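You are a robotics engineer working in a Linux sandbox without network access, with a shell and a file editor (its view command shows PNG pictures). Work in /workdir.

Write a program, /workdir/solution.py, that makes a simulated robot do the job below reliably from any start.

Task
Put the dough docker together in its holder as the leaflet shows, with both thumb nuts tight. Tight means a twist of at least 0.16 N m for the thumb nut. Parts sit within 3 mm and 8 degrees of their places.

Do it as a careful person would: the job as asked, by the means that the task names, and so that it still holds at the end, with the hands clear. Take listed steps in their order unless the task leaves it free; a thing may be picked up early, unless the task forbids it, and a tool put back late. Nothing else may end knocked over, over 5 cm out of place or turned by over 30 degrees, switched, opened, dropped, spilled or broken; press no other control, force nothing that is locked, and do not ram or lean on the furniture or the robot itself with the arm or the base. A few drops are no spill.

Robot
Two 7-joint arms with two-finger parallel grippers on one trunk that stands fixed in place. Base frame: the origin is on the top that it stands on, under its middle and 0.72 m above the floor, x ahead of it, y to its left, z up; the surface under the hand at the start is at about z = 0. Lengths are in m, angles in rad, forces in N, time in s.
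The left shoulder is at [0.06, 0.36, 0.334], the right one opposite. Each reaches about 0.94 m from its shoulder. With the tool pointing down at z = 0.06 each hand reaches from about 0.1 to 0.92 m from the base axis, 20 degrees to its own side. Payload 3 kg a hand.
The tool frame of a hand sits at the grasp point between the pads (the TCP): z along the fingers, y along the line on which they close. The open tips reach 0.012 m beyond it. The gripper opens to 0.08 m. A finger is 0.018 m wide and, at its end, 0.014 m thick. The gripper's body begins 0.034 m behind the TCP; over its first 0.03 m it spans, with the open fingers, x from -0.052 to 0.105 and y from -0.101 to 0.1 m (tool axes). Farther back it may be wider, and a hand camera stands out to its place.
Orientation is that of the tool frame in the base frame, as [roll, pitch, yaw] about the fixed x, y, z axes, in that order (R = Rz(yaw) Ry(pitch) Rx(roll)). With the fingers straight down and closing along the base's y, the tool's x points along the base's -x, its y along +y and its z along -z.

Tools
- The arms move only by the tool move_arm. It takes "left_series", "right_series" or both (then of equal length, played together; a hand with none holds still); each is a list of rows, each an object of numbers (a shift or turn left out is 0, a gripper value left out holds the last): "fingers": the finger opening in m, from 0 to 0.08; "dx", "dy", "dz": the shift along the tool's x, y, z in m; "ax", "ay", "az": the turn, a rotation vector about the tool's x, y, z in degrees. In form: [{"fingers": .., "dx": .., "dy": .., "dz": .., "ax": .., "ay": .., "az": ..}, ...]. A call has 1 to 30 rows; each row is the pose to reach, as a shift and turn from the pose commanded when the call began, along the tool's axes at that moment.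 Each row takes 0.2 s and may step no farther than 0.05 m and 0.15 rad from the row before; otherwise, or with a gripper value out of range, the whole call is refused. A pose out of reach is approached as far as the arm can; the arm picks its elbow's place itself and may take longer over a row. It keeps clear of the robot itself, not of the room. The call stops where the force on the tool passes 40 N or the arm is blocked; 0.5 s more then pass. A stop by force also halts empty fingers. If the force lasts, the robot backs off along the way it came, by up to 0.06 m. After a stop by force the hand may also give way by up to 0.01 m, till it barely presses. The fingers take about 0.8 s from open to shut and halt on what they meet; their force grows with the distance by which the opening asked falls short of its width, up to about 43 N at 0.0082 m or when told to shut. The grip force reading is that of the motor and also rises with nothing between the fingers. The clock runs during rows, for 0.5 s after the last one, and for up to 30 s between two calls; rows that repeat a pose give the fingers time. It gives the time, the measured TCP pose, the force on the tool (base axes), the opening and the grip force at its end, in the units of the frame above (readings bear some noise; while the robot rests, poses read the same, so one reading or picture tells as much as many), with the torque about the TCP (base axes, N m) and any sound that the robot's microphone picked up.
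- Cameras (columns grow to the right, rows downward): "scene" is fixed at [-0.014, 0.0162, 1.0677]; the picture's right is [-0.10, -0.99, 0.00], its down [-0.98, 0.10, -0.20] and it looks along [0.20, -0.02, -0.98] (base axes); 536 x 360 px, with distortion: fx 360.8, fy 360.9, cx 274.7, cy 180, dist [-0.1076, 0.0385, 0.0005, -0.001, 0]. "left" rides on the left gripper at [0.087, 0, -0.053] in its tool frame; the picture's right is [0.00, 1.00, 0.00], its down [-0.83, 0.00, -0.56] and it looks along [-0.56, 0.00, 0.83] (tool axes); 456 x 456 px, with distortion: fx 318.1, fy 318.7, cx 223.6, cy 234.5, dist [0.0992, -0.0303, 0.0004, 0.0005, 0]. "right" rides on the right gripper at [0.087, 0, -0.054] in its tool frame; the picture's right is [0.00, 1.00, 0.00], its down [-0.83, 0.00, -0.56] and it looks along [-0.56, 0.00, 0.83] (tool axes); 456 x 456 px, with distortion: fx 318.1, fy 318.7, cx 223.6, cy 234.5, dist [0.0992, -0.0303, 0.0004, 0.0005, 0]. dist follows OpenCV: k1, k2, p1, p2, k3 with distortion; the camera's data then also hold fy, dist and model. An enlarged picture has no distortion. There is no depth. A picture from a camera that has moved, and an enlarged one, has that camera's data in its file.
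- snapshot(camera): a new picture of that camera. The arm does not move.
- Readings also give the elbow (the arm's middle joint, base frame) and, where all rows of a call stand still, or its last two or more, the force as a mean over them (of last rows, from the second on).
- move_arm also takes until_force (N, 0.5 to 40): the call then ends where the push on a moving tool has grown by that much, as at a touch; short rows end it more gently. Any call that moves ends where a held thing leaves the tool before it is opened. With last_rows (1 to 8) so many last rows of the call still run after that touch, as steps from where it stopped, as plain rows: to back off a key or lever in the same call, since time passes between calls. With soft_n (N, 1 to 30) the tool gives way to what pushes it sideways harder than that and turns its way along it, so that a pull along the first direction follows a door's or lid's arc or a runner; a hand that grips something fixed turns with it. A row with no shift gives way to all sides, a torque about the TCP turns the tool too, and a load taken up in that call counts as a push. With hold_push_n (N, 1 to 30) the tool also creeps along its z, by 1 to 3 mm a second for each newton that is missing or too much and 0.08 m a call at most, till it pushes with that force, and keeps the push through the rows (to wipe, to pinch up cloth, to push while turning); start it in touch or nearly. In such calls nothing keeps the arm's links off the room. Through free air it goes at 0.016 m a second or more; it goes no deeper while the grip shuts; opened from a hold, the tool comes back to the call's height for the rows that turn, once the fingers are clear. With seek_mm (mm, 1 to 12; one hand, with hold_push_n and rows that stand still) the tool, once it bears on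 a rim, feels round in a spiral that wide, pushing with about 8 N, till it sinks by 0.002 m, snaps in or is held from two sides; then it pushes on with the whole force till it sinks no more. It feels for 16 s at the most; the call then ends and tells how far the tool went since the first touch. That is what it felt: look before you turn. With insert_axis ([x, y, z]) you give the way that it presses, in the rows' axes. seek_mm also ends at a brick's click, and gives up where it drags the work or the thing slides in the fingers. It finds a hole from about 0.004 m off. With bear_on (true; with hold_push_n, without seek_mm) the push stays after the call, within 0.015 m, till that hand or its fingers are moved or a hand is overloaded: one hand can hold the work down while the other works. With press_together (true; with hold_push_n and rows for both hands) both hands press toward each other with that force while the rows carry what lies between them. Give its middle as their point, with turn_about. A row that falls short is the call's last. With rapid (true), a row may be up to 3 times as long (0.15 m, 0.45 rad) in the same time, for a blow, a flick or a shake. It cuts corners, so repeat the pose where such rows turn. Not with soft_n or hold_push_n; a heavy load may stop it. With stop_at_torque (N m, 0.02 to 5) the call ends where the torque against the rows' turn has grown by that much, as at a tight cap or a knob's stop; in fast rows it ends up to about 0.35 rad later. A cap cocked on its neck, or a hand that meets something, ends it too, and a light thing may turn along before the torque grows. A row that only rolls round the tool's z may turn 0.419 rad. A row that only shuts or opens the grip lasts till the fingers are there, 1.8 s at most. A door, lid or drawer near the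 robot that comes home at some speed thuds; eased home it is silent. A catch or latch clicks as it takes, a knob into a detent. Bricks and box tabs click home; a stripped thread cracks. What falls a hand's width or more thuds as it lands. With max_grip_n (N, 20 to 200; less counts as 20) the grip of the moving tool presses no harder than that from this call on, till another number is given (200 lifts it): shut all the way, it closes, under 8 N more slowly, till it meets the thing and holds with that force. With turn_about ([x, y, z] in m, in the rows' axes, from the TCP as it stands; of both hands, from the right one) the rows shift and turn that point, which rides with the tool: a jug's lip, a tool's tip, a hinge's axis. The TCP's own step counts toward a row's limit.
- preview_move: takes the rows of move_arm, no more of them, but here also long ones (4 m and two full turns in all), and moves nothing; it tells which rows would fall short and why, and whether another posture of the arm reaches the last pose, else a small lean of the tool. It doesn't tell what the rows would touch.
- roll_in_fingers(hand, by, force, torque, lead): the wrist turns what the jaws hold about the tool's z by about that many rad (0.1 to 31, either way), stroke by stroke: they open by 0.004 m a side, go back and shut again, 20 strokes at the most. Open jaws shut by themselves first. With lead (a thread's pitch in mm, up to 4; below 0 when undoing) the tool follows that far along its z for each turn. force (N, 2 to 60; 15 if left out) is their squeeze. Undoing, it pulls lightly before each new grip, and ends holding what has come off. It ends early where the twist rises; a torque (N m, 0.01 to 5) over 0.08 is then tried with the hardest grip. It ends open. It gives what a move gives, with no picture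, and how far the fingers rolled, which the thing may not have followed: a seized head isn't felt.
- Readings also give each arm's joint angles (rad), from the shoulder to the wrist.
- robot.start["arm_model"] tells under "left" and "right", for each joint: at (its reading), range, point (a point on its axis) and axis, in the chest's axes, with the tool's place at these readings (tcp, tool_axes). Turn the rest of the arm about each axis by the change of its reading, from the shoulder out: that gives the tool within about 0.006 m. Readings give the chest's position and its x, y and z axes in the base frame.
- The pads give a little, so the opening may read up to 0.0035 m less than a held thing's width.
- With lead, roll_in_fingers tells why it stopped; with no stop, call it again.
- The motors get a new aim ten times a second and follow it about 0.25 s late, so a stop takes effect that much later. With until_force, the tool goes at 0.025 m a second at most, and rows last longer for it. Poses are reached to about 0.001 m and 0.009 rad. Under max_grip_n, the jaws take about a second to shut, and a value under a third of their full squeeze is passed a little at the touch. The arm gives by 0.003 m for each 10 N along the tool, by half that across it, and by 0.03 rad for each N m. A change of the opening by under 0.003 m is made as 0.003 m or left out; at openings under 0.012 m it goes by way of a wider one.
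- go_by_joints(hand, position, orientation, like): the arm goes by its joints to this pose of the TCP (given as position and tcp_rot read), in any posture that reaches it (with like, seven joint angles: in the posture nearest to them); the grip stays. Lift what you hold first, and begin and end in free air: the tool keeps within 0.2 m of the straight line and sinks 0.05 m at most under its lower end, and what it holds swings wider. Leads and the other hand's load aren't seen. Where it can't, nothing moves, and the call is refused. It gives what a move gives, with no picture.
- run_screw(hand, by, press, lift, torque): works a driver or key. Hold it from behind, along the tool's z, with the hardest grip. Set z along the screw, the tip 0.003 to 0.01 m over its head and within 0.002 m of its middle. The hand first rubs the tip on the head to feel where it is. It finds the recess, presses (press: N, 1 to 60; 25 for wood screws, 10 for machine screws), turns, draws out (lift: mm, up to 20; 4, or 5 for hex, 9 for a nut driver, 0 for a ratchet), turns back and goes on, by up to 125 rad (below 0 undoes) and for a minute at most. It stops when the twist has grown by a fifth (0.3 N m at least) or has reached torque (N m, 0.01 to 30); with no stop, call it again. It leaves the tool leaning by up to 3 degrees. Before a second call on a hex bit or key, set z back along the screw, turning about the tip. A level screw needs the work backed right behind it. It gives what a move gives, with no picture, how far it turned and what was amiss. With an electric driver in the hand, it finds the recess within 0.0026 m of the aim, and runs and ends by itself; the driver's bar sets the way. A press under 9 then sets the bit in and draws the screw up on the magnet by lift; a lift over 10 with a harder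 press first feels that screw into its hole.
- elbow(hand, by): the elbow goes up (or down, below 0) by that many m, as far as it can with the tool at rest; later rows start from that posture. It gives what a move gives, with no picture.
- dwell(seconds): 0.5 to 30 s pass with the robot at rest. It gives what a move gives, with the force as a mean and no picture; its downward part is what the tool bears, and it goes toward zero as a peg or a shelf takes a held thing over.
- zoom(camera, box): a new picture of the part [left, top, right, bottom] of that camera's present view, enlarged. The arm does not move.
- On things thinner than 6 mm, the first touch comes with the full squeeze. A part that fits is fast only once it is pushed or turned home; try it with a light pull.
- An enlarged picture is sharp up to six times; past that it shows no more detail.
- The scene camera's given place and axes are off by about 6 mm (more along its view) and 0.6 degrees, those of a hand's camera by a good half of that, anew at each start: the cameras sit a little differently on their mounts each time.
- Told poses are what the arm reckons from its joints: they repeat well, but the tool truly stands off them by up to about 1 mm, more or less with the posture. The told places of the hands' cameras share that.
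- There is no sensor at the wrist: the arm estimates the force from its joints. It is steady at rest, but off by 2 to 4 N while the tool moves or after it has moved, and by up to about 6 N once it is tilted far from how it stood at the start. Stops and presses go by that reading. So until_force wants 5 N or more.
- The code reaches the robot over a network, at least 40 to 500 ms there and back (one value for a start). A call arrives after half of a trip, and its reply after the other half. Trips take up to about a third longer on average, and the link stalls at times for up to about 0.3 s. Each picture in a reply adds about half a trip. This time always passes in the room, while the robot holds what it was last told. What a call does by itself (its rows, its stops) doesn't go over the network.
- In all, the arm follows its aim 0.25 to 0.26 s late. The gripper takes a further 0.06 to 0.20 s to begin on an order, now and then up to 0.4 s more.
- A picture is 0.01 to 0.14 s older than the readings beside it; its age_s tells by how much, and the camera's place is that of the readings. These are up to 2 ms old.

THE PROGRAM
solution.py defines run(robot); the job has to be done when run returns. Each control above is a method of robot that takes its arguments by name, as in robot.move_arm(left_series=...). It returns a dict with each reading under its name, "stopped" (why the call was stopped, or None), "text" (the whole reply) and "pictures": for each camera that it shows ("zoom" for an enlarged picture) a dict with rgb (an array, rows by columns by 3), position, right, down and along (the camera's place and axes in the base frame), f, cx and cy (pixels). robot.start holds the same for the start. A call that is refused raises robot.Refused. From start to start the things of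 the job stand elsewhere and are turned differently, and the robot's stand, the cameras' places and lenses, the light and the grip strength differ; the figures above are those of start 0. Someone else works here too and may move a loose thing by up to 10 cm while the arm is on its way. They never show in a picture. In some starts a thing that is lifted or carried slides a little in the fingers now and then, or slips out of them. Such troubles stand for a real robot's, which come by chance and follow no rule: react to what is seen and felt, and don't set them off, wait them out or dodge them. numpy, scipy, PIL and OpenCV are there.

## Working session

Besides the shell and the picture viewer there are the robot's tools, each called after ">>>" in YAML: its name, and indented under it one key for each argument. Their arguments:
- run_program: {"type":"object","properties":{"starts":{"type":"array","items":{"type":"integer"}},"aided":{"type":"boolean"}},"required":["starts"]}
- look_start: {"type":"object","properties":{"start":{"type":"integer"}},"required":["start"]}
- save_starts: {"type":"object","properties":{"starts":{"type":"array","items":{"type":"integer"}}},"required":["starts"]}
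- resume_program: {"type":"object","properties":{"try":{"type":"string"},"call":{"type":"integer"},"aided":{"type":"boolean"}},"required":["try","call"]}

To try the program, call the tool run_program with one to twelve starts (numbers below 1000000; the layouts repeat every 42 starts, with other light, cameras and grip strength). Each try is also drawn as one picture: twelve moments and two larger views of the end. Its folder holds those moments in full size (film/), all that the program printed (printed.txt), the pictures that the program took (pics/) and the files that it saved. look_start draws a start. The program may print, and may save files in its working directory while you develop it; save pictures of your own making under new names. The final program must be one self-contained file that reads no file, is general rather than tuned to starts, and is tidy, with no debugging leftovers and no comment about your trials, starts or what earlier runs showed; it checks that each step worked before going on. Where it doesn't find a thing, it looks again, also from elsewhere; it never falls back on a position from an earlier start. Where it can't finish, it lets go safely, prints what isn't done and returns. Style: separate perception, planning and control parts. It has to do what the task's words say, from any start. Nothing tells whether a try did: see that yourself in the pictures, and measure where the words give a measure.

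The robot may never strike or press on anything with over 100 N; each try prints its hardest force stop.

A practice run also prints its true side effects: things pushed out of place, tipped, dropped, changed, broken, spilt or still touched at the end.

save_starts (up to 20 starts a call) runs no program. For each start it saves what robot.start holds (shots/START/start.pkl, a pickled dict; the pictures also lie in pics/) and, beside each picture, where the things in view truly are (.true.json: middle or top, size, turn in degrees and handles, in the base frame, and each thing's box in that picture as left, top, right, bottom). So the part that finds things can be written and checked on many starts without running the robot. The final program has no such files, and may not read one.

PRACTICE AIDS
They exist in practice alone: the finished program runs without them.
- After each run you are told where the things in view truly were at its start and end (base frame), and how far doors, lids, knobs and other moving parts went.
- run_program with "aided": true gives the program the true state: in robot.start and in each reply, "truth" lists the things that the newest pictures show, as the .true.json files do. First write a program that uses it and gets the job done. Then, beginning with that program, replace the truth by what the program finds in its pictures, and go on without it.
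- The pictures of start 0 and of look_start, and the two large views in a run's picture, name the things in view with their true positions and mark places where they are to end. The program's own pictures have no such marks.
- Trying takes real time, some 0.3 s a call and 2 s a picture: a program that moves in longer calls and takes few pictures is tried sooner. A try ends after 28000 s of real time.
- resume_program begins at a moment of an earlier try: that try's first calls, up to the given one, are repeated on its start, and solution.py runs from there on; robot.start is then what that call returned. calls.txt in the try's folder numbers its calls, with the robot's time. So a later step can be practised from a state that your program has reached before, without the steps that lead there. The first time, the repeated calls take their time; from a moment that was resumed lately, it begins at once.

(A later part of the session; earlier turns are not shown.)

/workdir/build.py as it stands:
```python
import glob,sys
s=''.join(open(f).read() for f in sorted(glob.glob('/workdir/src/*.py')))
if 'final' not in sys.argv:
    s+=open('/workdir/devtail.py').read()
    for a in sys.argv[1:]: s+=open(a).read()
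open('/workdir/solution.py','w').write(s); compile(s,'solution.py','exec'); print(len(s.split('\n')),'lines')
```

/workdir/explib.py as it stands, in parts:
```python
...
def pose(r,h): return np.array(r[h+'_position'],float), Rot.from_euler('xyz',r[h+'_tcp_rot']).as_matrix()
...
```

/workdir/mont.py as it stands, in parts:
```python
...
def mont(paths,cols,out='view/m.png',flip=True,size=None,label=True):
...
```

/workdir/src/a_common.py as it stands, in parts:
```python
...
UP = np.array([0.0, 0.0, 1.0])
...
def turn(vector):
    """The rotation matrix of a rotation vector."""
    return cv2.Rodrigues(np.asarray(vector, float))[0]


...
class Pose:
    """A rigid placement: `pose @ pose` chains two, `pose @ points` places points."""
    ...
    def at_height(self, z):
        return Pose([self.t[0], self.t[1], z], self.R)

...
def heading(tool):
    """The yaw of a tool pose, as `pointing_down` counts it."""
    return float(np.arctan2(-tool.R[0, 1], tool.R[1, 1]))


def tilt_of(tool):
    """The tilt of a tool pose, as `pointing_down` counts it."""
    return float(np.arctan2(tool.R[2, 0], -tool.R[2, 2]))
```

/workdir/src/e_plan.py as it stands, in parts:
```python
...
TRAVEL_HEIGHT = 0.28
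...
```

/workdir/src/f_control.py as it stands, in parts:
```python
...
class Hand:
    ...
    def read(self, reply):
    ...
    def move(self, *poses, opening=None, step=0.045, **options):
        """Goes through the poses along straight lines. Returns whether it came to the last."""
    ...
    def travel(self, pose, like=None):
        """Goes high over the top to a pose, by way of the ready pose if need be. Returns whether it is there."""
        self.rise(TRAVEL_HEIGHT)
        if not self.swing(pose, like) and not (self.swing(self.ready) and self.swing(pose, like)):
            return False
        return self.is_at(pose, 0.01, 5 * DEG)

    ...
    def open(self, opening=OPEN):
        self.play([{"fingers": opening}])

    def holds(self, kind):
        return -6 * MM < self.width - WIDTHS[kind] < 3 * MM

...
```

```bash
cd /workdir; cat src/g_job.py
```

```text
# ======================================================================================
# The job
# ======================================================================================

AXLE_ORDER = ("collar", *("wheel", "spacer") * 5, "wheel", "collar")
AXLE_LENGTH = 0.1435
PLATE_DEPTH = 0.010
THREAD_LEAD = 1 * MM
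TWIST_WANTED = 0.26
STATIONS = (("right", 0.42, -0.28, 15), ("right", 0.22, -0.28, 30), ("right", 0.22, -0.04, 30),
            ("left", 0.42, -0.02, 15), ("left", 0.42, 0.22, 15), ("left", 0.22, 0.22, 30))
STATION_HEIGHT = 0.45
SPANS = {"collar": 0.014, "spacer": 0.013, "wheel": 0.03, "plate": 0.041, "nut": 0.016}


class Bench:
    """The two hands, and what is known of the things on the top."""

    def __init__(self, robot):
        self.hands = {side: Hand(robot, side) for side in SIDES}
        self.models = {side: hand.model for side, hand in self.hands.items()}
        self.active = None
        self.frame, self.columns, self.parts = None, None, []
        self.stack_depth, self.nuts_on = AXLE_LENGTH, []

    def other(self, side):
        return self.hands[SIDES[1 - SIDES.index(side)]]

    def use(self, side):
        """The hand of this side, once the other one is out of its way."""
        self.other(side).park()
        self.active = side
        return self.hands[side]

    def stud(self, index):
        return self.frame @ Pose([index * STUD_SPAN * MM, 0, 0])

    def rooms(self, without=None):
        top = self.frame.t[2] - self.stack_depth + 0.02 * bool(self.nuts_on)
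        blocks = robot_blocks(self.models.values()) + holder_blocks(self.frame, top)
        blocks += [block_of(part) for part in self.parts if part is not without]
        return {side: Room(blocks, self.columns, self.other(side).parked_balls) for side in SIDES}

    def station_views(self, side, x, y, tilt, count):
        hand = self.use(side)
        R = pointing_down(0, tilt * DEG)
        pose = Pose((x, y, STATION_HEIGHT) - R @ hand.camera.t, R)
        if not hand.travel(pose):
            return []
        views = [hand.look_wide()]
        for shift in ((0.045, 0, 0), (0, 0.045, 0))[:count - 1]:
            hand.move(pose.shifted(shift))
            views.append(hand.look_wide())
        return views

    def survey(self):
        """Looks the top over, calibrates both cameras on the frame, and maps parts and obstacles."""
        groups = [(station[0], self.station_views(*station, count=3)) for station in STATIONS]
        views = [view for _, group in groups for view in group]
        self.take_holder(views)
        for side in SIDES:
            self.calibrate_camera(self.use(side))
        for side, group in groups:
            for view in group:
                view.camera = view.told @ self.hands[side].mount
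        raised = np.vstack([raised_points(group) for _, group in groups if group])
        known = robot_blocks(self.models.values()) + holder_blocks(self.frame, 0.0)
        self.note(parts_in_all(views))
        self.columns = cKDTree(columns_under(raised, known + [block_of(part) for part in self.parts if part.score > 0.8]))

    def take_holder(self, views):
        holder = find_holder(views)
        if holder.score < 0.4:
            raise GaveUp("the holder is not in sight")
        self.frame = holder.pose

    def frame_shape(self):
        depth = self.stack_depth / MM
        bare = [min(45.0, depth), 40.0 if depth > Stud.LENGTH - 3 else depth]
        return Frame([0 if index in self.nuts_on else length for index, length in enumerate(bare)])

    def frame_view(self, hand, radius):
        return hand.look_at(self.frame @ (np.array([STUD_SPAN / 2, 0, -12]) * MM), radius)

    def calibrate_camera(self, hand):
        inward = -1 if hand.side == "left" else 1
        views, frames = [], []
        for distance, yaw, tilt in ((0.17, 0, 10), (0.3, 0, 20), (0.15, 45, 30), (0.13, 90, 0), (0.13, 40, -5), (0.13, -15, 0)):
            middle = self.frame @ np.array([STUD_SPAN * MM / 2, 0, 0])
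            pose = hand.aimed_at(middle, distance, inward * yaw * DEG, tilt * DEG)
            if not (hand.move(pose) if views else hand.travel(pose.at_height(TRAVEL_HEIGHT)) and hand.move(pose)):
                continue
            view = self.frame_view(hand, 0.05 if views else 0.06)
            guesses = [self.frame.turned(yaw * DEG * UP, middle) for yaw in ((0,) if views else range(-9, 10, 3))]
            fit = locate(view, self.frame_shape(), guesses, 0.012 if views else 0.025, (0.01, 0.01, 0.004, 0.02, 0.02, 0.1))
            if fit.score > 0.45:
                views.append(view)
                frames.append(fit.pose)
                self.frame = frames[0]
        if len(views) < 3:
            raise GaveUp(f"the {hand.side} camera does not make out the frame's studs")
        hand.mount, self.frame, miss = calibrate(views, frames)
        hand.tip_height = self.frame.t[2]
        if miss > 0.6 * MM:
            raise GaveUp(f"the {hand.side} camera's views of the frame do not agree")

    def note(self, sightings):
        """Takes in parts that were seen; they replace what was thought to be in their places."""
        for seen in sightings:
            same = [part for part in self.parts if overlap(part, seen) or overlap(seen, part)]
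            if len(same) == 1 and same[0].kind == seen.kind:
                same[0].pose, same[0].score = seen.pose, max(seen.score, same[0].score)
            elif seen.score > 0.8 or not same:
                self.parts = [part for part in self.parts if part not in same] + [seen]

    def search(self, kind):
        """Looks from one station after another until a part of this kind is in sight."""
        for station in sorted(STATIONS, key=lambda station: station[0] != self.active):
            self.note(parts_in_all(self.station_views(*station, count=3)))
            if any(part.kind == kind and part.score > 0.75 for part in self.parts):
                return

    def refit_frame(self, hand):
        """Measures the frame anew, for it has play in its holder."""
        guess = self.frame.at_height(hand.tip_height)
        for radius in (0.004, 0.02):
            fit = locate(self.frame_view(hand, 0.04 + radius), self.frame_shape(), [guess], radius,
                         (0.005, 0.005, 0.0003, 0.015, 0.015, 0.03))
            if fit.score > 0.45:
                self.frame = fit.pose
                return True
        return False


class Fetcher:
    """Finds a part on the top and brings it up in one hand."""

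    def __init__(self, bench):
        self.bench = bench

    def candidates(self, kind):
        """Sure sightings first, and among them those near the axle, where the room shrinks as the stack grows."""
        return sorted((part for part in self.bench.parts if part.kind == kind),
                      key=lambda part: (part.score < 0.75, np.linalg.norm(part.pose.t[:2] - self.bench.frame.t[:2])))

    def best_grasp(self, part):
        bench = self.bench

        def effort(grasp):
            there = bench.hands[grasp.side].is_at(backed_off(grasp.pose, TRAVEL_HEIGHT), 0.02, 9 * DEG)
            return grasp.cost + 0.1 * (grasp.side != bench.active) - 0.5 * there

        return min(plan_grasps(part, bench.models, bench.rooms(part)), key=effort, default=None)

    def fetch(self, kind):
        """Returns the hand that holds a part of this kind, and the part's pose in the tool's frame."""
        bench, searches = self.bench, 0
        for _ in range(24):
            parts = self.candidates(kind)
            if not parts or (parts[0].score < 0.75 and not searches):
                if searches == 2:
                    break
                searches += 1
                bench.search(kind)
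                continue
            part = parts[0]
            grasp = self.best_grasp(part)
            if grasp is None or grasp.cost > 2.6:
                if self.slide_out(part):
                    continue
            if grasp is None:
                bench.parts.remove(part)
                continue
            hand = bench.use(grasp.side)
            if not self.hover(hand, grasp):
                bench.parts.remove(part)
                continue
            grasp = self.best_grasp(part) if part in bench.parts else None
            if grasp and grasp.side == hand.side and hand.is_at(backed_off(grasp.pose, TRAVEL_HEIGHT), 0.02, 9 * DEG):
                held = self.pick(hand, part, grasp.pose)
                if held:
                    return hand, held
        raise GaveUp(f"no {kind} could be found and picked up")

    def hover(self, hand, reach):
        """Goes above a place and takes in what lies around it now."""
        hand.rise(TRAVEL_HEIGHT, Hand.OPEN)
        if hand.width < Hand.OPEN - 5 * MM:
            hand.open()
        if not hand.travel(backed_off(reach.pose, TRAVEL_HEIGHT), reach.angles):
            return False
        self.bench.note([part for part in parts_in(hand.look_wide()) if part.score > 0.75])
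        return True

    def approach(self, hand, part, pose, opening):
        """Comes down to just above a part and measures it. A part that is not there is struck off."""
        above = backed_off(pose, pose.t[2] + 0.03)
        if hand.move(backed_off(pose, TRAVEL_HEIGHT - 0.04), above, opening=opening) or hand.is_at(above, 0.01, 5 * DEG):
            view = hand.look_at(part.pose.t, SPANS[part.kind] + 0.008)
            guesses = [part.pose.turned(yaw * DEG * UP) for yaw in ((-5, 0, 5) if len(part.shape.yaws) > 1 else (0,))]
            fit = locate(view, part.shape, guesses, 0.008, (0.01, 0.01, 0.001, 0.01, 0.01, 0.1))
            if fit.score > 0.55 * part.shape.usual_score and abs(fit.pose.t[2] - part.shape.height * MM) < 3 * MM:
                part.pose = fit.pose
                return True
        self.bench.parts.remove(part)
        hand.rise(TRAVEL_HEIGHT, Hand.OPEN)
        self.bench.note([part for part in parts_in(hand.look_wide()) if part.score > 0.75])
        return False

    def pick(self, hand, part, pose):
        if not self.approach(hand, part, pose, WIDTHS[part.kind] + SPARE_OPENING):
            return None
        yaw = min(grasp_yaws(part), key=lambda yaw: abs(wrap(yaw - heading(pose))))
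        pose = grasp_pose(part, yaw, tilt_of(pose))
        hand.feel(backed_off(pose, pose.t[2] + 0.022), pose)
        if hand.is_at(pose, 2.5 * MM):
            hand.grip()
            if hand.holds(part.kind):
                self.bench.parts.remove(part)
                held = hand.pose.inverse() @ part.pose
                return held.shifted((0, -held.t[1], 0))
            hand.open(WIDTHS[part.kind] + SPARE_OPENING)
        hand.rise(TRAVEL_HEIGHT)
        return None

    def slide_out(self, part):
        """Draws a part that the fingers have no room to take out into the open, pressing on its face."""
        bench = self.bench
        for reach, shift in plan_slides(part, bench.models, bench.rooms(part))[:1]:
            hand = bench.use(reach.side)
            before = part.pose.t
            if not self.hover(hand, reach):
                return False
            if part in bench.parts and np.linalg.norm(part.pose.t - before) < 5 * MM and self.approach(hand, part, reach.pose, 0.0):
                pose = tips_at(part.pose.t, heading(reach.pose), tilt_of(reach.pose), part.pose.t[2])
                hand.feel(pose.shifted(0.015 * UP), pose.shifted(-3 * MM * UP), force=6)
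                pressed = hand.pose.at_height(pose.t[2] - 2 * MM)
                hand.move(pressed, pressed.shifted(shift), step=0.008)
                hand.rise(TRAVEL_HEIGHT)
                hand.open()
                part.pose, part.score = part.pose.shifted(shift), 0.76
                bench.note([part for part in parts_in(hand.look_wide()) if part.score > 0.75])
            return True
        return False

    def put_down(self, hand, kind, held):
        """Lays what a hand holds on an open place, from where it can be taken afresh."""
        bench = self.bench
        hand.rise(0.2)
        rest = plan_rest(kind, hand.side, hand.model, bench.rooms()[hand.side], levelled(hand.pose, held))
        if rest is None or not hand.travel(backed_off(rest.pose, TRAVEL_HEIGHT), rest.angles):
            raise GaveUp(f"there is no room to put down the {kind}")
        if hand.holds(kind):
            hand.move(backed_off(rest.pose, 0.05))
            hand.feel(backed_off(rest.pose, 0.0145), force=6)
            lying = hand.pose @ held
            bench.parts.append(Part(kind, upright([*lying.t[:2], SHAPES[kind].height * MM], lying.yaw), 0.76))
        hand.open(WIDTHS[kind] + SPARE_OPENING)
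        hand.rise(TRAVEL_HEIGHT, Hand.OPEN)


def levelled(tool, held):
    """The tool's pose with the tilt that brings the held part level, as far as the hand has room for."""
    up = held.R[:, 2]
    return Pose(tool.t, pointing_down(heading(tool), np.clip(np.arctan2(up[0], -up[2]), -25 * DEG, 40 * DEG)))


class Assembler:
    """Puts the parts in their places, one after another, and checks each."""

    def __init__(self, bench):
        self.bench, self.fetcher = bench, Fetcher(bench)

    def seat(self, kind, stud, phase):
        """The pose in which a part is to end."""
        bench = self.bench
        frame = upright(bench.stud(stud).t, bench.frame.yaw + phase)
        depth = Stud.LENGTH * MM if kind == "plate" else bench.stack_depth
        if kind == "plate":
            frame = Pose((bench.stud(0).t + bench.stud(1).t) / 2, frame.R)
        return frame.shifted((SHAPES[kind].height * MM - depth) * UP)

    def tool_for(self, kind, held, goal):
        """The tool pose that puts the held part at the goal, with the fingers across the frame."""
        period = {"wheel": Wheel.PITCH, "plate": np.pi}.get(kind, 1e-3)
        tool = goal @ held.inverse()
        off = wrap(self.bench.frame.yaw - heading(tool), np.pi * 2)
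        return tool.turned(period * np.round(off / period) * UP, goal.t)

    def measure_held(self, hand, kind, held):
        """The part's pose in the tool's frame as it is now, or None if it is not made out."""
        shape = SHAPES[kind]
        guess = hand.pose @ held
        view = hand.look_at(guess.t, SPANS[kind] + 0.008)
        fit = locate(view, shape, [guess], 0.008, (0.004, 0.004, 0.002, 0.1, 0.1, 0.1))
        return hand.pose.inverse() @ fit.pose if fit.score > 0.45 * shape.usual_score else None

    def bring(self, kind, stud, phase):
        """Brings a part over its stud. Returns the hand and the part's pose in it, or None."""
        hand, held = self.fetcher.fetch(kind)
        over = self.tool_for(kind, held, self.seat(kind, stud, phase)).at_height(TRAVEL_HEIGHT)
        if not -5 * DEG < tilt_of(over) < 18 * DEG or hand.model.solve([over, over.at_height(0.135)])[1].min() < 0.03:
            self.fetcher.put_down(hand, kind, held)
            return None
        if hand.travel(over) and hand.holds(kind):
            return hand, held
        if hand.holds(kind):
            self.fetcher.put_down(hand, kind, held)
        else:
            self.lost(hand, kind)
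        return None

    def lost(self, hand, kind):
        print(f"the {kind} slipped out of the {hand.side} hand")
        hand.open()
        hand.rise(TRAVEL_HEIGHT)
        self.bench.note([part for part in parts_in(hand.look_wide()) if part.score > 0.75])

    def thread(self, hand, held, kind, stud, phase):
        """Lowers the held part over its stud and lets go of it. Returns whether it came to that."""
        bench, height = self.bench, SHAPES[kind].height * MM
        for _ in range(4):
            if not bench.refit_frame(hand):
                raise GaveUp("the frame's studs are not in sight")
            tip = bench.frame.t[2]
            for gap in (0.015, 0.005):
                held = self.measure_held(hand, kind, held) or held
                if not hand.holds(kind):
                    self.lost(hand, kind)
                    return False
                seat = self.seat(kind, stud, phase)
                above = self.tool_for(kind, held, seat.at_height(tip + height + gap))
                hand.move(above)
            seated = self.tool_for(kind, held, seat)
            end = seated.at_height(max(seated.t[2] + 0.7 * MM, deepest_over_studs(seated, bench.frame)))
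            hand.feel(end)
            sunk = tip + height - (hand.pose @ held).t[2]
            if hand.pose.t[2] < end.t[2] + 2.5 * MM or (kind == "nut" and sunk > 2.8 * MM):
                hand.open(WIDTHS[kind] + SPARE_OPENING)
                return True
            print(f"the {kind} caught {sunk / MM:.0f} mm below the tip")
            hand.move(hand.pose.at_height(TRAVEL_HEIGHT - 0.03))
        self.fetcher.put_down(hand, kind, held)
        return False

    def measure_placed(self, hand, kind, guess, play):
        """The fit of a part on its stud, which may be up to `play` above or below the guess."""
        view = hand.look_at(guess.t, SPANS[kind] + 0.006 + play)
        shape = SHAPES[kind]
        guesses = [guess.shifted(rise * UP).turned(yaw * UP) for rise in np.arange(-play, play + 1e-4, 1.5 * MM)
                   for yaw in (shape.yaws - 12 * DEG if kind == "wheel" else (0,))]
        best = sorted(guesses, key=lambda pose: -fit_score(view, shape, pose, 3.0))[:3]
        return max((locate(view, shape, [pose], 0.002, (0.001, 0.001, 0.002, 0.03, 0.03, 0.1), tries=1) for pose in best),
                   key=lambda fit: fit.score)

    def is_seated(self, hand, kind, stud, phase):
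        seat = self.seat(kind, stud, phase)
        fit = self.measure_placed(hand, kind, seat, 3 * MM)
        return fit.score > 0.45 * SHAPES[kind].usual_score and abs(fit.pose.t[2] - seat.t[2]) < 2 * MM

    def place(self, kind, phase=0.0):
        bench = self.bench
        for _ in range(8):
            brought = self.bring(kind, 0, phase)
            if brought and self.thread(*brought, kind, 0, phase):
                hand = brought[0]
                hand.rise(bench.frame.t[2] + 0.05, Hand.OPEN if kind != "wheel" else None)
                if not self.is_seated(hand, kind, 0, phase):
                    raise GaveUp(f"the {kind} does not sit in its place")
                bench.stack_depth = PLATE_DEPTH if kind == "plate" else bench.stack_depth - SHAPES[kind].height * MM
                return
        raise GaveUp(f"the {kind} could not be put in its place")

    def regrip_nut(self, hand, nut, back):
        """With open fingers, winds the wrist back and centres it on the nut. Returns the nut's pose."""
        hand.roll(back)
        fit = self.measure_placed(hand, "nut", nut, 1.5 * MM)
        if fit.score < 0.4:
            raise GaveUp("the nut is not in sight on its stud")
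        hand.move(Pose(fit.pose.t + 1 * MM * UP, pointing_down(heading(hand.pose))))
        return upright(fit.pose.t)

    def fasten(self, stud):
        bench, opening = self.bench, WIDTHS["nut"] + 0.01
        for _ in range(8):
            brought = self.bring("nut", stud, 0.0)
            if brought and self.thread(*brought, "nut", stud, 0.0):
                break
        else:
            raise GaveUp("no nut could be set on the stud")
        hand, seat = brought[0], self.seat("nut", stud, 0.0)
        bench.nuts_on.append(stud)
        nut = seat.at_height(bench.frame.t[2] + 0.0116)
        hand.move(Pose(nut.t + 1 * MM * UP, pointing_down(heading(hand.pose))))
        for _ in range(16):
            nut = self.regrip_nut(hand, nut, hand.room_to_roll()[0])
            hand.grip()
            forth = hand.room_to_roll()[1]
            hand.roll(forth, lead=THREAD_LEAD, press=0.5 * MM)
            twist = hand.let_go_twist(opening)
            nut = nut.shifted(-THREAD_LEAD * forth / (2 * np.pi) * UP)
            if twist > 0.08 and nut.t[2] < seat.t[2] + 1.5 * MM:
                break
        else:
            raise GaveUp("the nut does not run down its stud")
        for limit in (0.24, 0.3, 0.36, 0.42):
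            nut = self.regrip_nut(hand, seat, min(0.0, hand.room_to_roll()[1] - 2.0))
            hand.grip(Hand.HARD_GRIP)
            hand.roll(1.0, step=0.035, stop_at_torque=limit)
            twist = hand.let_go_twist(opening)
            if twist > TWIST_WANTED:
                hand.rise(TRAVEL_HEIGHT)
                return twist
        raise GaveUp(f"the nut took a twist of only {twist:.2f} N m")


def run(robot):
    bench = Bench(robot)
    assembler = Assembler(bench)
    steps = [*AXLE_ORDER, "plate", "nut", "nut"]
    try:
        bench.survey()
        for count, kind in enumerate(list(steps)):
            if kind == "nut":
                print(f"nut tight with {assembler.fasten(1 - len(bench.nuts_on)):.2f} N m")
            else:
                assembler.place(kind, Wheel.PITCH / 2 * (kind == "wheel" and count % 4 == 3))
            steps.pop(0)
    except (GaveUp, robot.Refused) as trouble:
        print(f"Not done, because {trouble}. Still to be put on: {', '.join(steps)}.")
    for hand in bench.hands.values():
        hand.rise(TRAVEL_HEIGHT)
```

```bash
cd /workdir; python3 build.py; ls runs | tail -3
```

```text
1597 lines
012_start18
012_start27
013_start0
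```

>>> run_program:
  starts: [0]
  aided: true

```text
start 0: the program ran to its end; ended at 143 s after 101 calls; force stops 0; side effects: docker wheel is still touched; picture: runs/014_start0/film.png
truly, at the start (base frame, m): brass collar middle [0.154, 0.058, 0.005], turned 38.0 degrees; pin wheel middle [0.239, 0.174, 0.005], turned 106.0 degrees; red spacer middle [0.131, 0.14, 0.005], turned -85.0 degrees; pin wheel middle [0.136, 0.244, 0.005], turned 179.0 degrees; red spacer middle [0.372, 0.076, 0.005], turned 97.0 degrees; pin wheel middle [0.326, 0.142, 0.005], turned -2.0 degrees; red spacer middle [0.409, -0.275, 0.005], turned 20.0 degrees; pin wheel middle [0.407, -0.135, 0.005], turned 64.0 degrees; red spacer middle [0.094, 0.059, 0.005], turned 17.0 degrees; pin wheel middle [0.463, 0.122, 0.005], turned -86.0 degrees; red spacer middle [0.227, -0.338, 0.005], turned -142.0 degrees; pin wheel middle [0.243, 0.29, 0.005], turned 68.0 degrees; brass collar middle [0.134, -0.079, 0.005], turned 123.0 degrees; side plate middle [0.315, -0.106, 0.005], turned 147.0 degrees; thumb nut middle [0.193, -0.187, 0.008], turned -100.0 degrees; thumb nut middle [0.251, -0.089, 0.008], turned -168.0 degrees
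truly, at the end (base frame, m): brass collar middle [0.229, 0.021, 0.024], turned 53.0 degrees; pin wheel middle [0.229, 0.021, 0.269], turned 0.0 degrees; red spacer middle [0.131, 0.14, 0.005], turned -85.0 degrees; pin wheel middle [0.136, 0.244, 0.005], turned 179.0 degrees; red spacer middle [0.372, 0.076, 0.005], turned 97.0 degrees; pin wheel middle [0.326, 0.142, 0.005], turned -2.0 degrees; red spacer middle [0.409, -0.275, 0.005], turned 20.0 degrees; pin wheel middle [0.407, -0.135, 0.005], turned 64.0 degrees; red spacer middle [0.094, 0.059, 0.005], turned 17.0 degrees; pin wheel middle [0.463, 0.122, 0.005], turned -86.0 degrees; pin wheel middle [0.243, 0.29, 0.005], turned 68.0 degrees; brass collar middle [0.134, -0.079, 0.005], turned 123.0 degrees; side plate middle [0.315, -0.106, 0.005], turned 147.0 degrees; thumb nut middle [0.193, -0.187, 0.008], turned -100.0 degrees; thumb nut middle [0.251, -0.089, 0.008], turned -168.0 degrees; docker frame middle [0.323, 0.02, 0.086], turned -90.0 degrees
Not done, because the frame's studs are not in sight. Still to be put on: wheel, spacer, wheel, spacer, wheel, spacer, wheel, spacer, wheel, spacer, wheel, collar, plate, nut, nut.
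```

```bash
cd /workdir; cut -c1-230 runs/014_start0/dev.log
```

```text
   0.0 >> survey []
   3.2 #1 go_b l [219.5, 699.8, 480.5] h65.0 t0.0 w79.9 F [0.3, -1.3, -0.5] Mz -0.05 q [-1.16, -0.58, 0.02, 2.25, 0.01, 1.47, -0.01]   
   4.7 #2 go_b r [489.1, -280.4, 374.5] h-0.1 t14.9 w79.9 F [-0.8, 0.4, -0.2] Mz 0.23 q [0.16, -0.21, 0.0, 2.15, 0.04, 1.46, 0.16]   
   6.1 #4 move r [535.3, -281.3, 374.2] h0.1 t15.1 w79.9 F [-0.7, -0.2, 0.4] Mz 0.17 q [0.15, -0.06, -0.0, 2.0, 0.04, 1.47, 0.14]   
   7.6 #6 move r [489.0, -234.4, 376.5] h0.0 t14.9 w79.9 F [0.1, -0.8, 0.9] Mz 0.23 q [0.2, -0.18, 0.05, 2.12, 0.08, 1.45, 0.23]   
   9.7 #8 go_b r [267.3, -280.2, 359.6] h0.1 t29.6 w79.9 F [0.9, 0.1, 0.5] Mz 0.21 q [0.35, -0.73, -0.09, 2.62, 0.09, 1.74, 0.29]   
  11.0 #10 move r [313.8, -280.8, 358.7] h0.2 t30.3 w79.9 F [-0.4, 0.8, 0.0] Mz 0.15 q [0.35, -0.56, -0.11, 2.51, 0.07, 1.7, 0.26]   
  12.3 #12 move r [268.0, -235.4, 360.1] h-0.2 t30.0 w79.9 F [-1.4, 0.8, 0.4] Mz 0.27 q [0.4, -0.67, -0.02, 2.59, 0.18, 1.71, 0.37]   
  14.4 #14 go_b r [267.6, -39.8, 359.2] h0.0 t30.0 w79.9 F [0.8, 3.1, 0.0] Mz 0.44 q [0.93, -0.31, -0.12, 2.32, 0.34, 1.51, 0.74]   
  15.8 #16 move r [313.1, -41.7, 359.7] h-0.1 t30.1 w79.9 F [-0.4, 1.4, 2.0] Mz 0.26 q [0.9, -0.22, -0.16, 2.22, 0.32, 1.54, 0.68]   
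  17.1 #18 move r [267.5, 5.5, 359.7] h0.1 t30.0 w79.9 F [0.5, 1.6, 2.2] Mz 0.3 q [0.95, -0.21, -0.07, 2.22, 0.38, 1.49, 0.78]   
  21.8 #20 go_b r [219.8, -700.3, 480.2] h-64.7 t0.1 w79.9 F [-1.9, -0.6, -0.2] Mz 0.19 q [-1.16, -0.57, 0.02, 2.25, 0.01, 1.47, -0.01]   
  25.6 #21 go_b l [489.7, -20.3, 376.0] h0.2 t15.0 w79.9 F [0.9, -1.1, -1.0] Mz -0.1 q [0.63, 0.18, 0.04, 1.7, 0.16, 1.47, 0.64]   
  26.9 #23 move l [534.6, -20.2, 375.5] h-0.3 t15.0 w79.9 F [-0.5, -0.3, 0.1] Mz -0.03 q [0.6, 0.3, 0.03, 1.53, 0.14, 1.53, 0.6]   
  28.2 #25 move l [490.0, 24.6, 375.3] h0.2 t14.9 w79.9 F [0.5, -0.9, -1.3] Mz 0.02 q [0.59, 0.1, 0.03, 1.8, 0.14, 1.46, 0.58]   
  30.0 #27 go_b l [490.1, 220.7, 375.6] h0.1 t14.9 w79.9 F [0.5, -0.6, -0.2] Mz -0.09 q [0.3, -0.16, -0.02, 2.1, 0.07, 1.45, 0.27]   
  31.1 #29 move l [534.7, 218.2, 375.8] h-0.0 t15.0 w79.9 F [0.9, -0.5, 0.0] Mz -0.05 q [0.29, -0.03, -0.03, 1.95, 0.06, 1.48, 0.25]   
  32.7 #31 move l [489.5, 265.4, 375.6] h-0.1 t15.0 w79.9 F [0.8, -2.0, 0.0] Mz -0.1 q [0.26, -0.2, -0.06, 2.14, 0.04, 1.46, 0.19]   
  34.5 #33 go_b l [267.3, 219.8, 359.7] h-0.1 t29.6 w79.9 F [0.6, -1.0, -0.2] Mz 0.05 q [0.55, -0.66, -0.11, 2.58, 0.16, 1.68, 0.46]   
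  35.9 #35 move l [314.4, 219.8, 360.4] h-0.0 t30.2 w79.9 F [1.4, -1.8, -0.4] Mz -0.15 q [0.53, -0.51, -0.14, 2.46, 0.14, 1.66, 0.4]   
  37.2 #37 move l [267.2, 264.9, 360.4] h0.0 t30.1 w79.9 F [0.2, -2.2, -1.3] Mz -0.1 q [0.48, -0.72, -0.16, 2.61, 0.09, 1.73, 0.38]   
  37.2 >> calibrate_camera []
  40.2 #39 go_b l [260.5, 15.5, 280.0] h0.1 t10.1 w79.9 F [0.3, -1.6, -0.5] Mz -0.01 q [1.01, -0.33, -0.02, 2.55, 0.16, 1.03, 0.9]   
  41.1 #40 move l [259.7, 16.4, 251.3] h0.1 t10.1 w79.9 F [-0.1, -0.3, 0.4] Mz 0.09 q [1.01, -0.29, -0.02, 2.59, 0.18, 0.94, 0.88]   
  41.1 #41 fit Frame 0.77 [229.3, 19.3, 160.4] y0.1 l0.6 d [1.3, 3.3, -3.6]
  43.0 #42 move l [244.5, 19.2, 370.7] h-0.3 t19.8 w79.9 F [0.0, -0.9, -0.4] Mz -0.08 q [1.0, -0.4, -0.05, 2.37, 0.26, 1.38, 0.87]   
  43.0 #43 fit Frame 0.73 [228.2, 19.6, 160.0] y0.1 l0.5 d [-1.1, 0.3, -0.4]
  45.2 #44 move l [281.5, -6.2, 220.0] h-45.0 t30.3 w79.9 F [1.0, -0.5, -1.2] Mz 0.16 q [1.03, 0.1, -0.05, 2.21, 0.11, 1.35, 0.14]   
  45.2 #45 fit Frame 0.67 [228.1, 20.0, 160.3] y0.3 l0.5 d [-1.2, 0.7, -0.1]
  47.7 #46 move l [254.6, 5.2, 214.1] h-89.9 t0.1 w79.9 F [1.7, 0.1, 0.0] Mz -0.09 q [1.16, -0.24, -0.09, 2.68, -0.04, 0.7, -0.46]   
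  47.7 #47 fit Frame 0.76 [228.5, 20.8, 160.7] y0.1 l0.2 d [-0.8, 1.5, 0.3]
  50.1 #48 move l [262.3, 14.2, 214.3] h-39.8 t-4.9 w79.9 F [1.0, -0.7, -0.5] Mz 0.16 q [1.0, -0.28, 0.05, 2.75, -0.02, 0.6, 0.37]   
  50.1 #49 fit Frame 0.77 [229.2, 19.5, 160.4] y0.1 l0.2 d [-0.1, 0.2, -0.0]
  52.7 #50 move l [268.7, 22.0, 214.0] h15.0 t-0.1 w79.9 F [-0.1, -1.6, 0.1] Mz -0.15 q [0.84, -0.26, 0.19, 2.7, 0.07, 0.7, 1.23]   
  52.7 #51 fit Frame 0.83 [230.3, 19.2, 160.8] y0.1 l0.8 d [1.0, -0.1, 0.4]
  52.7 << calibrate_camera left [ 1.72 -0.14 -1.27] [-0.44 -0.13 -0.13] frame [229.9, 20.6, 162.0] y0.2 l0.2
  54.2 #52 move l [267.7, 22.7, 280.2] h14.9 t-0.2 w79.9 F [-0.1, 0.0, 0.1] Mz -0.04 q [0.88, -0.4, 0.14, 2.63, 0.07, 0.91, 1.23]   
  58.4 #53 go_b l [219.7, 700.2, 480.4] h65.0 t0.1 w79.9 F [0.7, -0.4, 0.0] Mz 0.01 q [-1.16, -0.57, 0.02, 2.25, 0.01, 1.47, -0.01]   
  58.4 >> calibrate_camera []
  62.9 #54 go_b r [261.8, 20.7, 280.1] h0.0 t10.0 w79.9 F [0.1, 0.4, 0.9] Mz 0.25 q [1.1, -0.24, -0.06, 2.46, 0.16, 1.01, 0.95]   
  63.8 #55 move r [263.2, 19.6, 248.1] h0.0 t10.1 w79.9 F [0.4, 0.3, 0.6] Mz 0.4 q [1.09, -0.19, -0.06, 2.5, 0.18, 0.93, 0.92]   
  63.8 #56 fit Frame 0.75 [231.8, 18.2, 160.3] y-0.4 l0.6 d [1.9, -2.3, -1.7]
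  65.7 #57 move r [245.5, 18.2, 370.3] h-0.1 t19.6 w79.9 F [-0.2, 0.3, 0.3] Mz 0.12 q [1.08, -0.3, -0.08, 2.28, 0.27, 1.36, 0.92]   
  65.7 #58 fit Frame 0.74 [230.7, 17.6, 159.7] y-0.4 l0.5 d [-1.1, -0.6, -0.6]
  68.0 #59 move r [284.0, 44.1, 217.9] h45.1 t30.4 w79.9 F [-0.9, 1.2, 1.4] Mz 0.11 q [1.08, 0.19, -0.07, 2.09, 0.13, 1.38, 0.16]   
  68.0 #60 fit Frame 0.69 [231.6, 19.0, 159.5] y-0.3 l0.4 d [-0.2, 0.8, -0.8]
  70.5 #61 move r [257.5, 32.5, 213.6] h89.9 t-0.2 w79.9 F [-0.3, 1.0, 0.9] Mz 0.23 q [1.11, -0.14, -0.01, 2.57, -0.0, 0.7, -0.46]   
  70.5 #62 fit Frame 0.75 [232.3, 22.8, 160.3] y-0.5 l0.5 d [0.5, 4.5, -0.0]
  72.9 #63 move r [265.5, 23.3, 214.2] h39.8 t-4.9 w79.9 F [1.3, 0.5, 0.6] Mz 0.17 q [1.09, -0.18, -0.0, 2.64, -0.07, 0.61, 0.44]   
  72.9 #64 fit Frame 0.62 [233.3, 20.7, 159.6] y-0.6 l0.3 d [1.5, 2.5, -0.7]
  75.4 #65 move r [270.9, 14.4, 213.0] h-14.7 t0.3 w79.9 F [-0.7, -1.0, 1.2] Mz 0.12 q [0.97, -0.16, 0.08, 2.6, 0.03, 0.7, 1.29]   
  75.4 #66 fit Frame 0.79 [231.7, 18.2, 160.7] y-0.4 l0.6 d [-0.1, -0.1, 0.4]
  75.4 << calibrate_camera right [ 1.14 -0.06 -4.  ] [-0.13  0.32 -0.03] frame [230.3, 20.4, 163.8] y-0.2 l0.4
  75.4 << survey 
   spacer 1.05 [409.0, -274.2, 10.0] y-0.2 l0.0
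   spacer 1.05 [226.9, -337.7, 10.0] y-0.1 l0.0
   nut 1.03 [251.2, -89.6, 16.0] y-0.0 l0.0
   collar 1.03 [134.0, -78.5, 9.0] y0.1 l0.0
   spacer 1.03 [371.3, 75.4, 10.0] y0.1 l0.0
   spacer 1.02 [129.7, 140.1, 10.0] y0.0 l0.0
   spacer 1.02 [93.9, 59.7, 10.0] y0.0 l0.0
   plate 1.01 [316.4, -105.8, 9.0] y56.0 l0.0
   collar 1.00 [153.4, 58.0, 9.0] y0.0 l0.0
   wheel 0.98 [406.6, -136.5, 9.0] y4.0 l0.0
   wheel 0.95 [239.9, 174.7, 9.0] y16.0 l0.0
   wheel 0.97 [462.9, 121.5, 9.0] y4.5 l0.0
   wheel 0.97 [242.1, 289.5, 9.0] y8.4 l0.0
   wheel 0.96 [135.7, 243.2, 9.0] y-0.7 l0.0
   wheel 0.96 [326.2, 141.8, 9.0] y-1.8 l0.0
   nut 0.95 [192.8, -186.2, 16.0] y-0.1 l0.0
   nut 0.42 [54.8, 277.3, 16.0] y-0.3 l0.0
  75.4 >> place ['collar', 0.0]
  75.4 >> best_grasp []
  75.4 << best_grasp collar [153.4, 58.0, 9.0] y0.0 l0.0 -> right [153.4, 58.0, 13.5] h-15.0 t0.0 cost 0.02
  97.6 #67 move r [271.0, 14.6, 280.8] h-14.7 t0.3 w79.9 F [-0.1, 0.7, 0.9] Mz 0.03 q [0.96, -0.29, 0.09, 2.53, 0.04, 0.9, 1.28]   
  99.0 #68 go_b r [152.9, 58.0, 280.3] h-14.9 t-0.0 w79.9 F [0.9, -0.2, 0.2] Mz 0.13 q [1.3, -0.29, 0.05, 2.53, 0.02, 0.9, 1.6]   
  99.0 >> best_grasp []
  99.0 << best_grasp collar [154.9, 58.1, 9.0] y0.0 l0.0 -> right [154.9, 58.1, 13.5] h-15.0 t0.0 cost 0.02
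 102.1 #70 move r [155.4, 58.0, 43.4] h-15.0 t0.0 w37.5 F [-1.0, 0.3, 0.3] Mz 0.29 q [1.31, 0.32, 0.03, 2.6, -0.04, 0.22, 1.64]   
 102.1 #71 fit collar 0.94 [154.4, 58.1, 10.0] y-0.7 l0.2 d [-0.4, 0.0, 1.0]
 104.5 #72 move r [154.3, 58.0, 13.4] h-15.0 t-0.1 w37.5 F [-0.9, 0.1, -0.2] Mz 0.16 q [1.32, 0.42, 0.02, 2.58, -0.05, 0.14, 1.65] {'until_force': 8}  
 106.2 #73 move r [154.3, 58.0, 13.5] h-15.0 t-0.1 w24.0 F [-0.9, 0.0, -0.2] Mz 0.15 q [1.32, 0.42, 0.02, 2.58, -0.05, 0.14, 1.65]   
 108.1 #74 move r [154.3, 57.2, 280.0] h-14.9 t-0.1 w24.0 F [-0.2, 0.1, -0.4] Mz 0.3 q [1.26, -0.29, 0.08, 2.53, 0.03, 0.9, 1.59]   
 109.6 #75 go_b r [230.5, 20.5, 280.3] h-0.4 t-0.1 w24.0 F [0.1, -0.5, -1.2] Mz 0.32 q [1.16, -0.33, -0.0, 2.56, -0.01, 0.91, 1.16]   
 109.6 #76 fit Frame 0.86 [230.3, 20.5, 163.8] y-0.2 l0.3 d [0.0, 0.2, 0.0]
 109.6 >> measure_held ['collar']
 109.6 #77 fit collar 0.86 [230.0, 20.4, 276.9] y12.3 l0.2 d [-0.5, -0.1, 0.1]
 109.6 << measure_held [ 0.5 -0.1  3.4] [-0.    -0.004 -1.   ]
 111.3 #78 move r [230.7, 20.2, 191.2] h0.0 t-0.0 w24.0 F [-0.3, 0.7, 1.8] Mz 0.17 q [1.14, -0.15, 0.01, 2.66, 0.0, 0.63, 1.14]   
 111.3 >> measure_held ['collar']
 111.3 #79 fit collar 0.84 [230.5, 20.1, 187.7] y12.0 l0.2 d [0.2, -0.1, -0.1]
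 111.3 << measure_held [ 0.2 -0.1  3.5] [-0.002 -0.001 -1.   ]
 112.5 #80 move r [229.9, 20.8, 180.6] h-0.5 t0.1 w24.0 F [1.2, -0.1, 0.7] Mz 0.3 q [1.14, -0.12, 0.02, 2.66, 0.0, 0.61, 1.16]   
 115.0 #81 move r [230.6, 21.5, 136.6] h0.0 t0.1 w24.0 F [1.4, 1.1, 0.6] Mz 0.31 q [1.13, 0.0, 0.02, 2.67, 0.0, 0.46, 1.15] {'until_force': 8}  
 116.1 #82 move r [230.6, 21.5, 136.3] h0.0 t0.1 w37.0 F [1.4, 1.0, 0.3] Mz 0.27 q [1.13, 0.0, 0.02, 2.67, 0.0, 0.46, 1.15]   heard: thud
 117.2 #83 move r [230.4, 20.3, 214.1] h0.0 t0.0 w79.7 F [-0.4, 0.5, 0.6] Mz 0.12 q [1.12, -0.2, 0.04, 2.64, 0.01, 0.7, 1.14]   
 117.2 #84 fit collar 0.72 [229.4, 21.6, 28.2] y0.3 l0.3 d [-0.9, 1.1, 1.9]
 117.2 #84 fit collar 0.72 [229.2, 21.6, 29.0] y1.3 l0.3 d [-1.1, 1.1, 1.2]
 117.2 #84 fit collar 0.71 [229.1, 21.6, 29.5] y2.2 l0.4 d [-1.3, 1.1, 0.2]
 117.2 << place 
 117.2 >> place ['wheel', 0.0]
 117.2 >> best_grasp []
 117.2 << best_grasp wheel [240.8, 174.5, 9.0] y16.0 l0.0 -> right [242.5, 175.5, 15.3] h31.0 t14.0 cost 0.48
 118.9 #85 move r [230.0, 20.6, 279.6] h0.1 t-0.1 w79.7 F [0.3, 0.0, 0.7] Mz 0.31 q [1.15, -0.33, 0.0, 2.57, 0.0, 0.9, 1.15]   
 121.2 #86 go_b r [298.9, 209.8, 279.6] h31.0 t14.2 w79.7 F [-0.3, -0.5, 0.2] Mz 0.13 q [1.06, 0.38, 0.09, 1.66, 0.11, 1.31, 0.56]   
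 121.2 >> best_grasp []
 121.2 << best_grasp wheel [238.8, 174.6, 9.0] y16.0 l0.0 -> right [240.4, 175.6, 15.3] h31.0 t14.0 cost 0.48
 124.3 #88 move r [247.5, 180.3, 45.6] h31.0 t13.9 w68.6 F [0.1, 1.2, 0.9] Mz 0.1 q [1.08, 0.62, 0.13, 1.96, 0.11, 0.76, 0.56]   
 124.3 #89 fit wheel 0.04 [243.2, 172.0, 9.0] y10.2 l0.0 d [4.4, -2.6, 0.0]
 126.6 #90 move r [297.7, 209.1, 280.4] h31.0 t13.8 w79.4 F [-0.4, 1.1, 0.2] Mz 0.16 q [1.05, 0.37, 0.1, 1.67, 0.11, 1.3, 0.57]   
 126.6 >> best_grasp []
 126.6 << best_grasp wheel [199.1, 99.6, 9.0] y9.8 l0.0 -> right [199.3, 101.6, 15.3] h84.8 t14.0 cost 0.64
 129.6 #92 go_b r [205.4, 167.0, 279.4] h84.8 t14.0 w79.4 F [-0.1, 2.7, 2.3] Mz 0.26 q [1.3, 0.18, 0.02, 1.93, -0.04, 1.27, -0.15]   
 129.6 >> best_grasp []
 129.6 << best_grasp wheel [199.3, 99.2, 9.0] y9.8 l0.0 -> right [199.5, 101.1, 15.3] h84.8 t14.0 cost 0.65
 133.1 #94 move r [199.8, 108.7, 46.2] h84.6 t14.0 w68.6 F [0.3, 1.2, 1.2] Mz 0.13 q [1.28, 0.46, 0.01, 2.24, -0.08, 0.68, -0.12]   
 133.1 #95 fit wheel 0.90 [200.3, 99.8, 9.5] y9.8 l0.1 d [1.0, 0.6, 0.5]
 135.7 #96 move r [200.5, 101.4, 15.2] h84.6 t14.0 w68.6 F [1.0, 0.3, 0.4] Mz 0.17 q [1.28, 0.53, 0.0, 2.24, -0.09, 0.61, -0.12] {'until_force': 8}  
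 137.3 #97 move r [200.6, 101.5, 15.4] h84.8 t14.0 w56.2 F [0.2, 1.6, -0.3] Mz 0.15 q [1.28, 0.53, 0.0, 2.24, -0.09, 0.61, -0.12]   
 139.4 #98 move r [206.7, 167.2, 279.8] h84.8 t14.1 w56.2 F [-0.5, 1.1, -0.4] Mz 0.16 q [1.24, 0.19, 0.08, 1.92, -0.06, 1.27, -0.14]   
 142.1 #99 go_b r [231.6, 20.4, 279.8] h-14.9 t14.2 w56.2 F [0.1, 1.4, 1.3] Mz 0.46 q [1.11, -0.29, -0.04, 2.52, 0.27, 0.99, 1.17]   
 142.1 #100 fit Frame 0.43 [229.8, 20.8, 163.8] y-0.5 l0.2 d [-0.5, 0.3, -0.0]
 142.1 #101 fit Frame 0.40 [229.8, 20.8, 163.8] y-0.4 l0.3 d [-0.5, 0.3, -0.0]
```

```bash
cd /workdir; cat mont.py; python3 -c "
from mont import *
r='runs/014_start0/v/'
mont([r+'%04d.jpg'%n for n in (76,77,84,89,95,100)],3,size=400)"
```

```text
import sys,cv2,numpy as np,os
def mont(paths,cols,out='view/m.png',flip=True,size=None,label=True):
    ims=[]
    for p in paths:
        im=cv2.imread(p) if isinstance(p,str) else p
        if flip: im=im[::-1,::-1]
        im=np.ascontiguousarray(im)
        if size: im=cv2.resize(im,(size,int(size*im.shape[0]/im.shape[1])),interpolation=cv2.INTER_AREA if size<im.shape[1] else cv2.INTER_CUBIC)
        if label and isinstance(p,str): cv2.putText(im,os.path.basename(p)[:-4],(3,14),0,0.5,(0,255,255),1)
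        ims.append(im)
    H=max(i.shape[0] for i in ims); W=max(i.shape[1] for i in ims)
    ims=[np.pad(i,((0,H-i.shape[0]),(0,W-i.shape[1]),(0,0))) for i in ims]
    while len(ims)%cols: ims.append(np.zeros_like(ims[0]))
    cv2.imwrite(out,np.vstack([np.hstack(ims[r*cols:r*cols+cols]) for r in range(len(ims)//cols)]))
if __name__=='__main__':
    d=sys.argv[1]; cols=int(sys.argv[2])
    mont([os.path.join(d,n+'.png') for n in sys.argv[3:]],cols,size=int(os.environ.get('SZ',0)) or None,flip=not os.environ.get('NF'))
```

View /workdir/view/m.png

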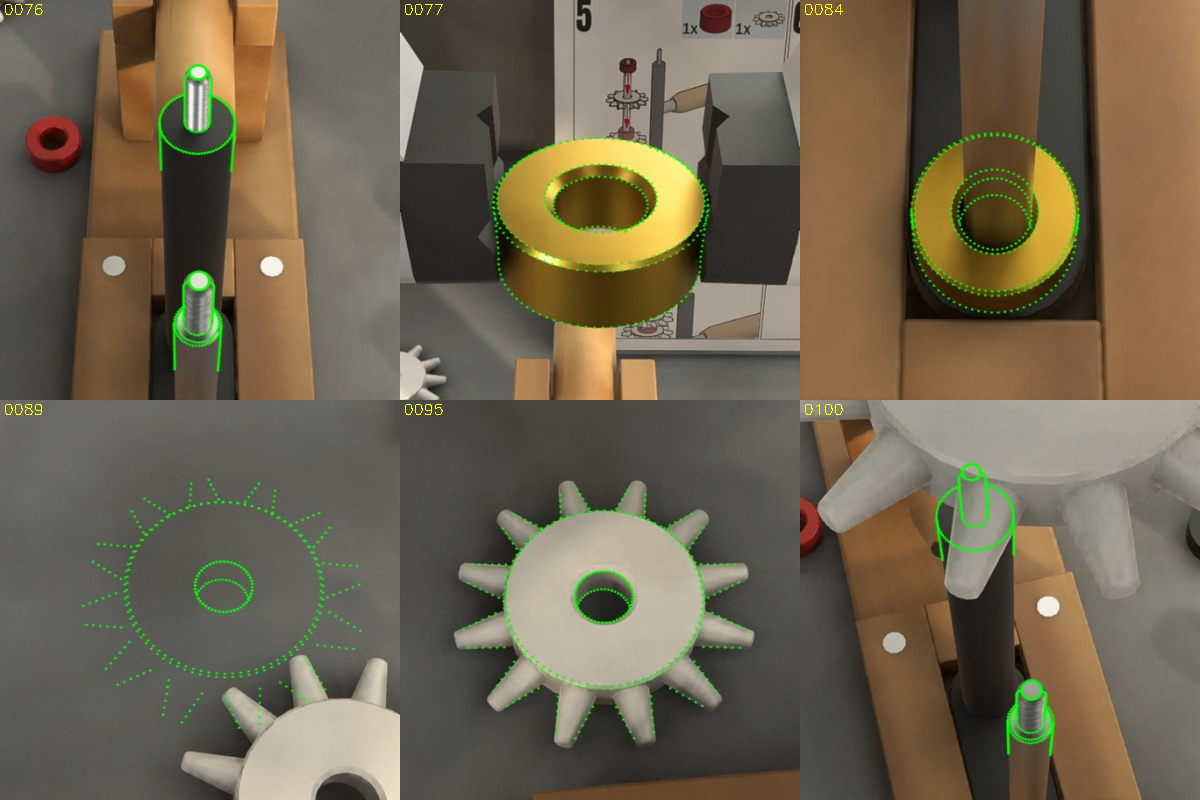

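```bash
cd /workdir; python3 - <<'E'
import re
p='src/g_job.py'; s=open(p).read()
s=s.replace("""        if hand.travel(over) and hand.holds(kind):""","""        if hand.travel(self.lookout(over)) and hand.holds(kind):""")
s=s.replace("""    def measure_held(self""","""    def lookout(self, tool):
        \"\"\"A pose with these axes from which the camera sees both studs below a held part.\"\"\"
        ahead = turn(heading(tool) * UP) @ np.array([0.04 + 0.08 * tilt_of(tool), 0, 0])
        return Pose(self.bench.frame.t + ahead, tool.R).at_height(TRAVEL_HEIGHT)

    def measure_held(self""")
s=s.replace("""            hand.move(hand.pose.at_height(TRAVEL_HEIGHT - 0.03))
""","""            hand.move(hand.pose.at_height(TRAVEL_HEIGHT - 0.03), self.lookout(hand.pose))
""")
open(p,'w').write(s)
E
python3 build.py
```

```text
1602 lines
```

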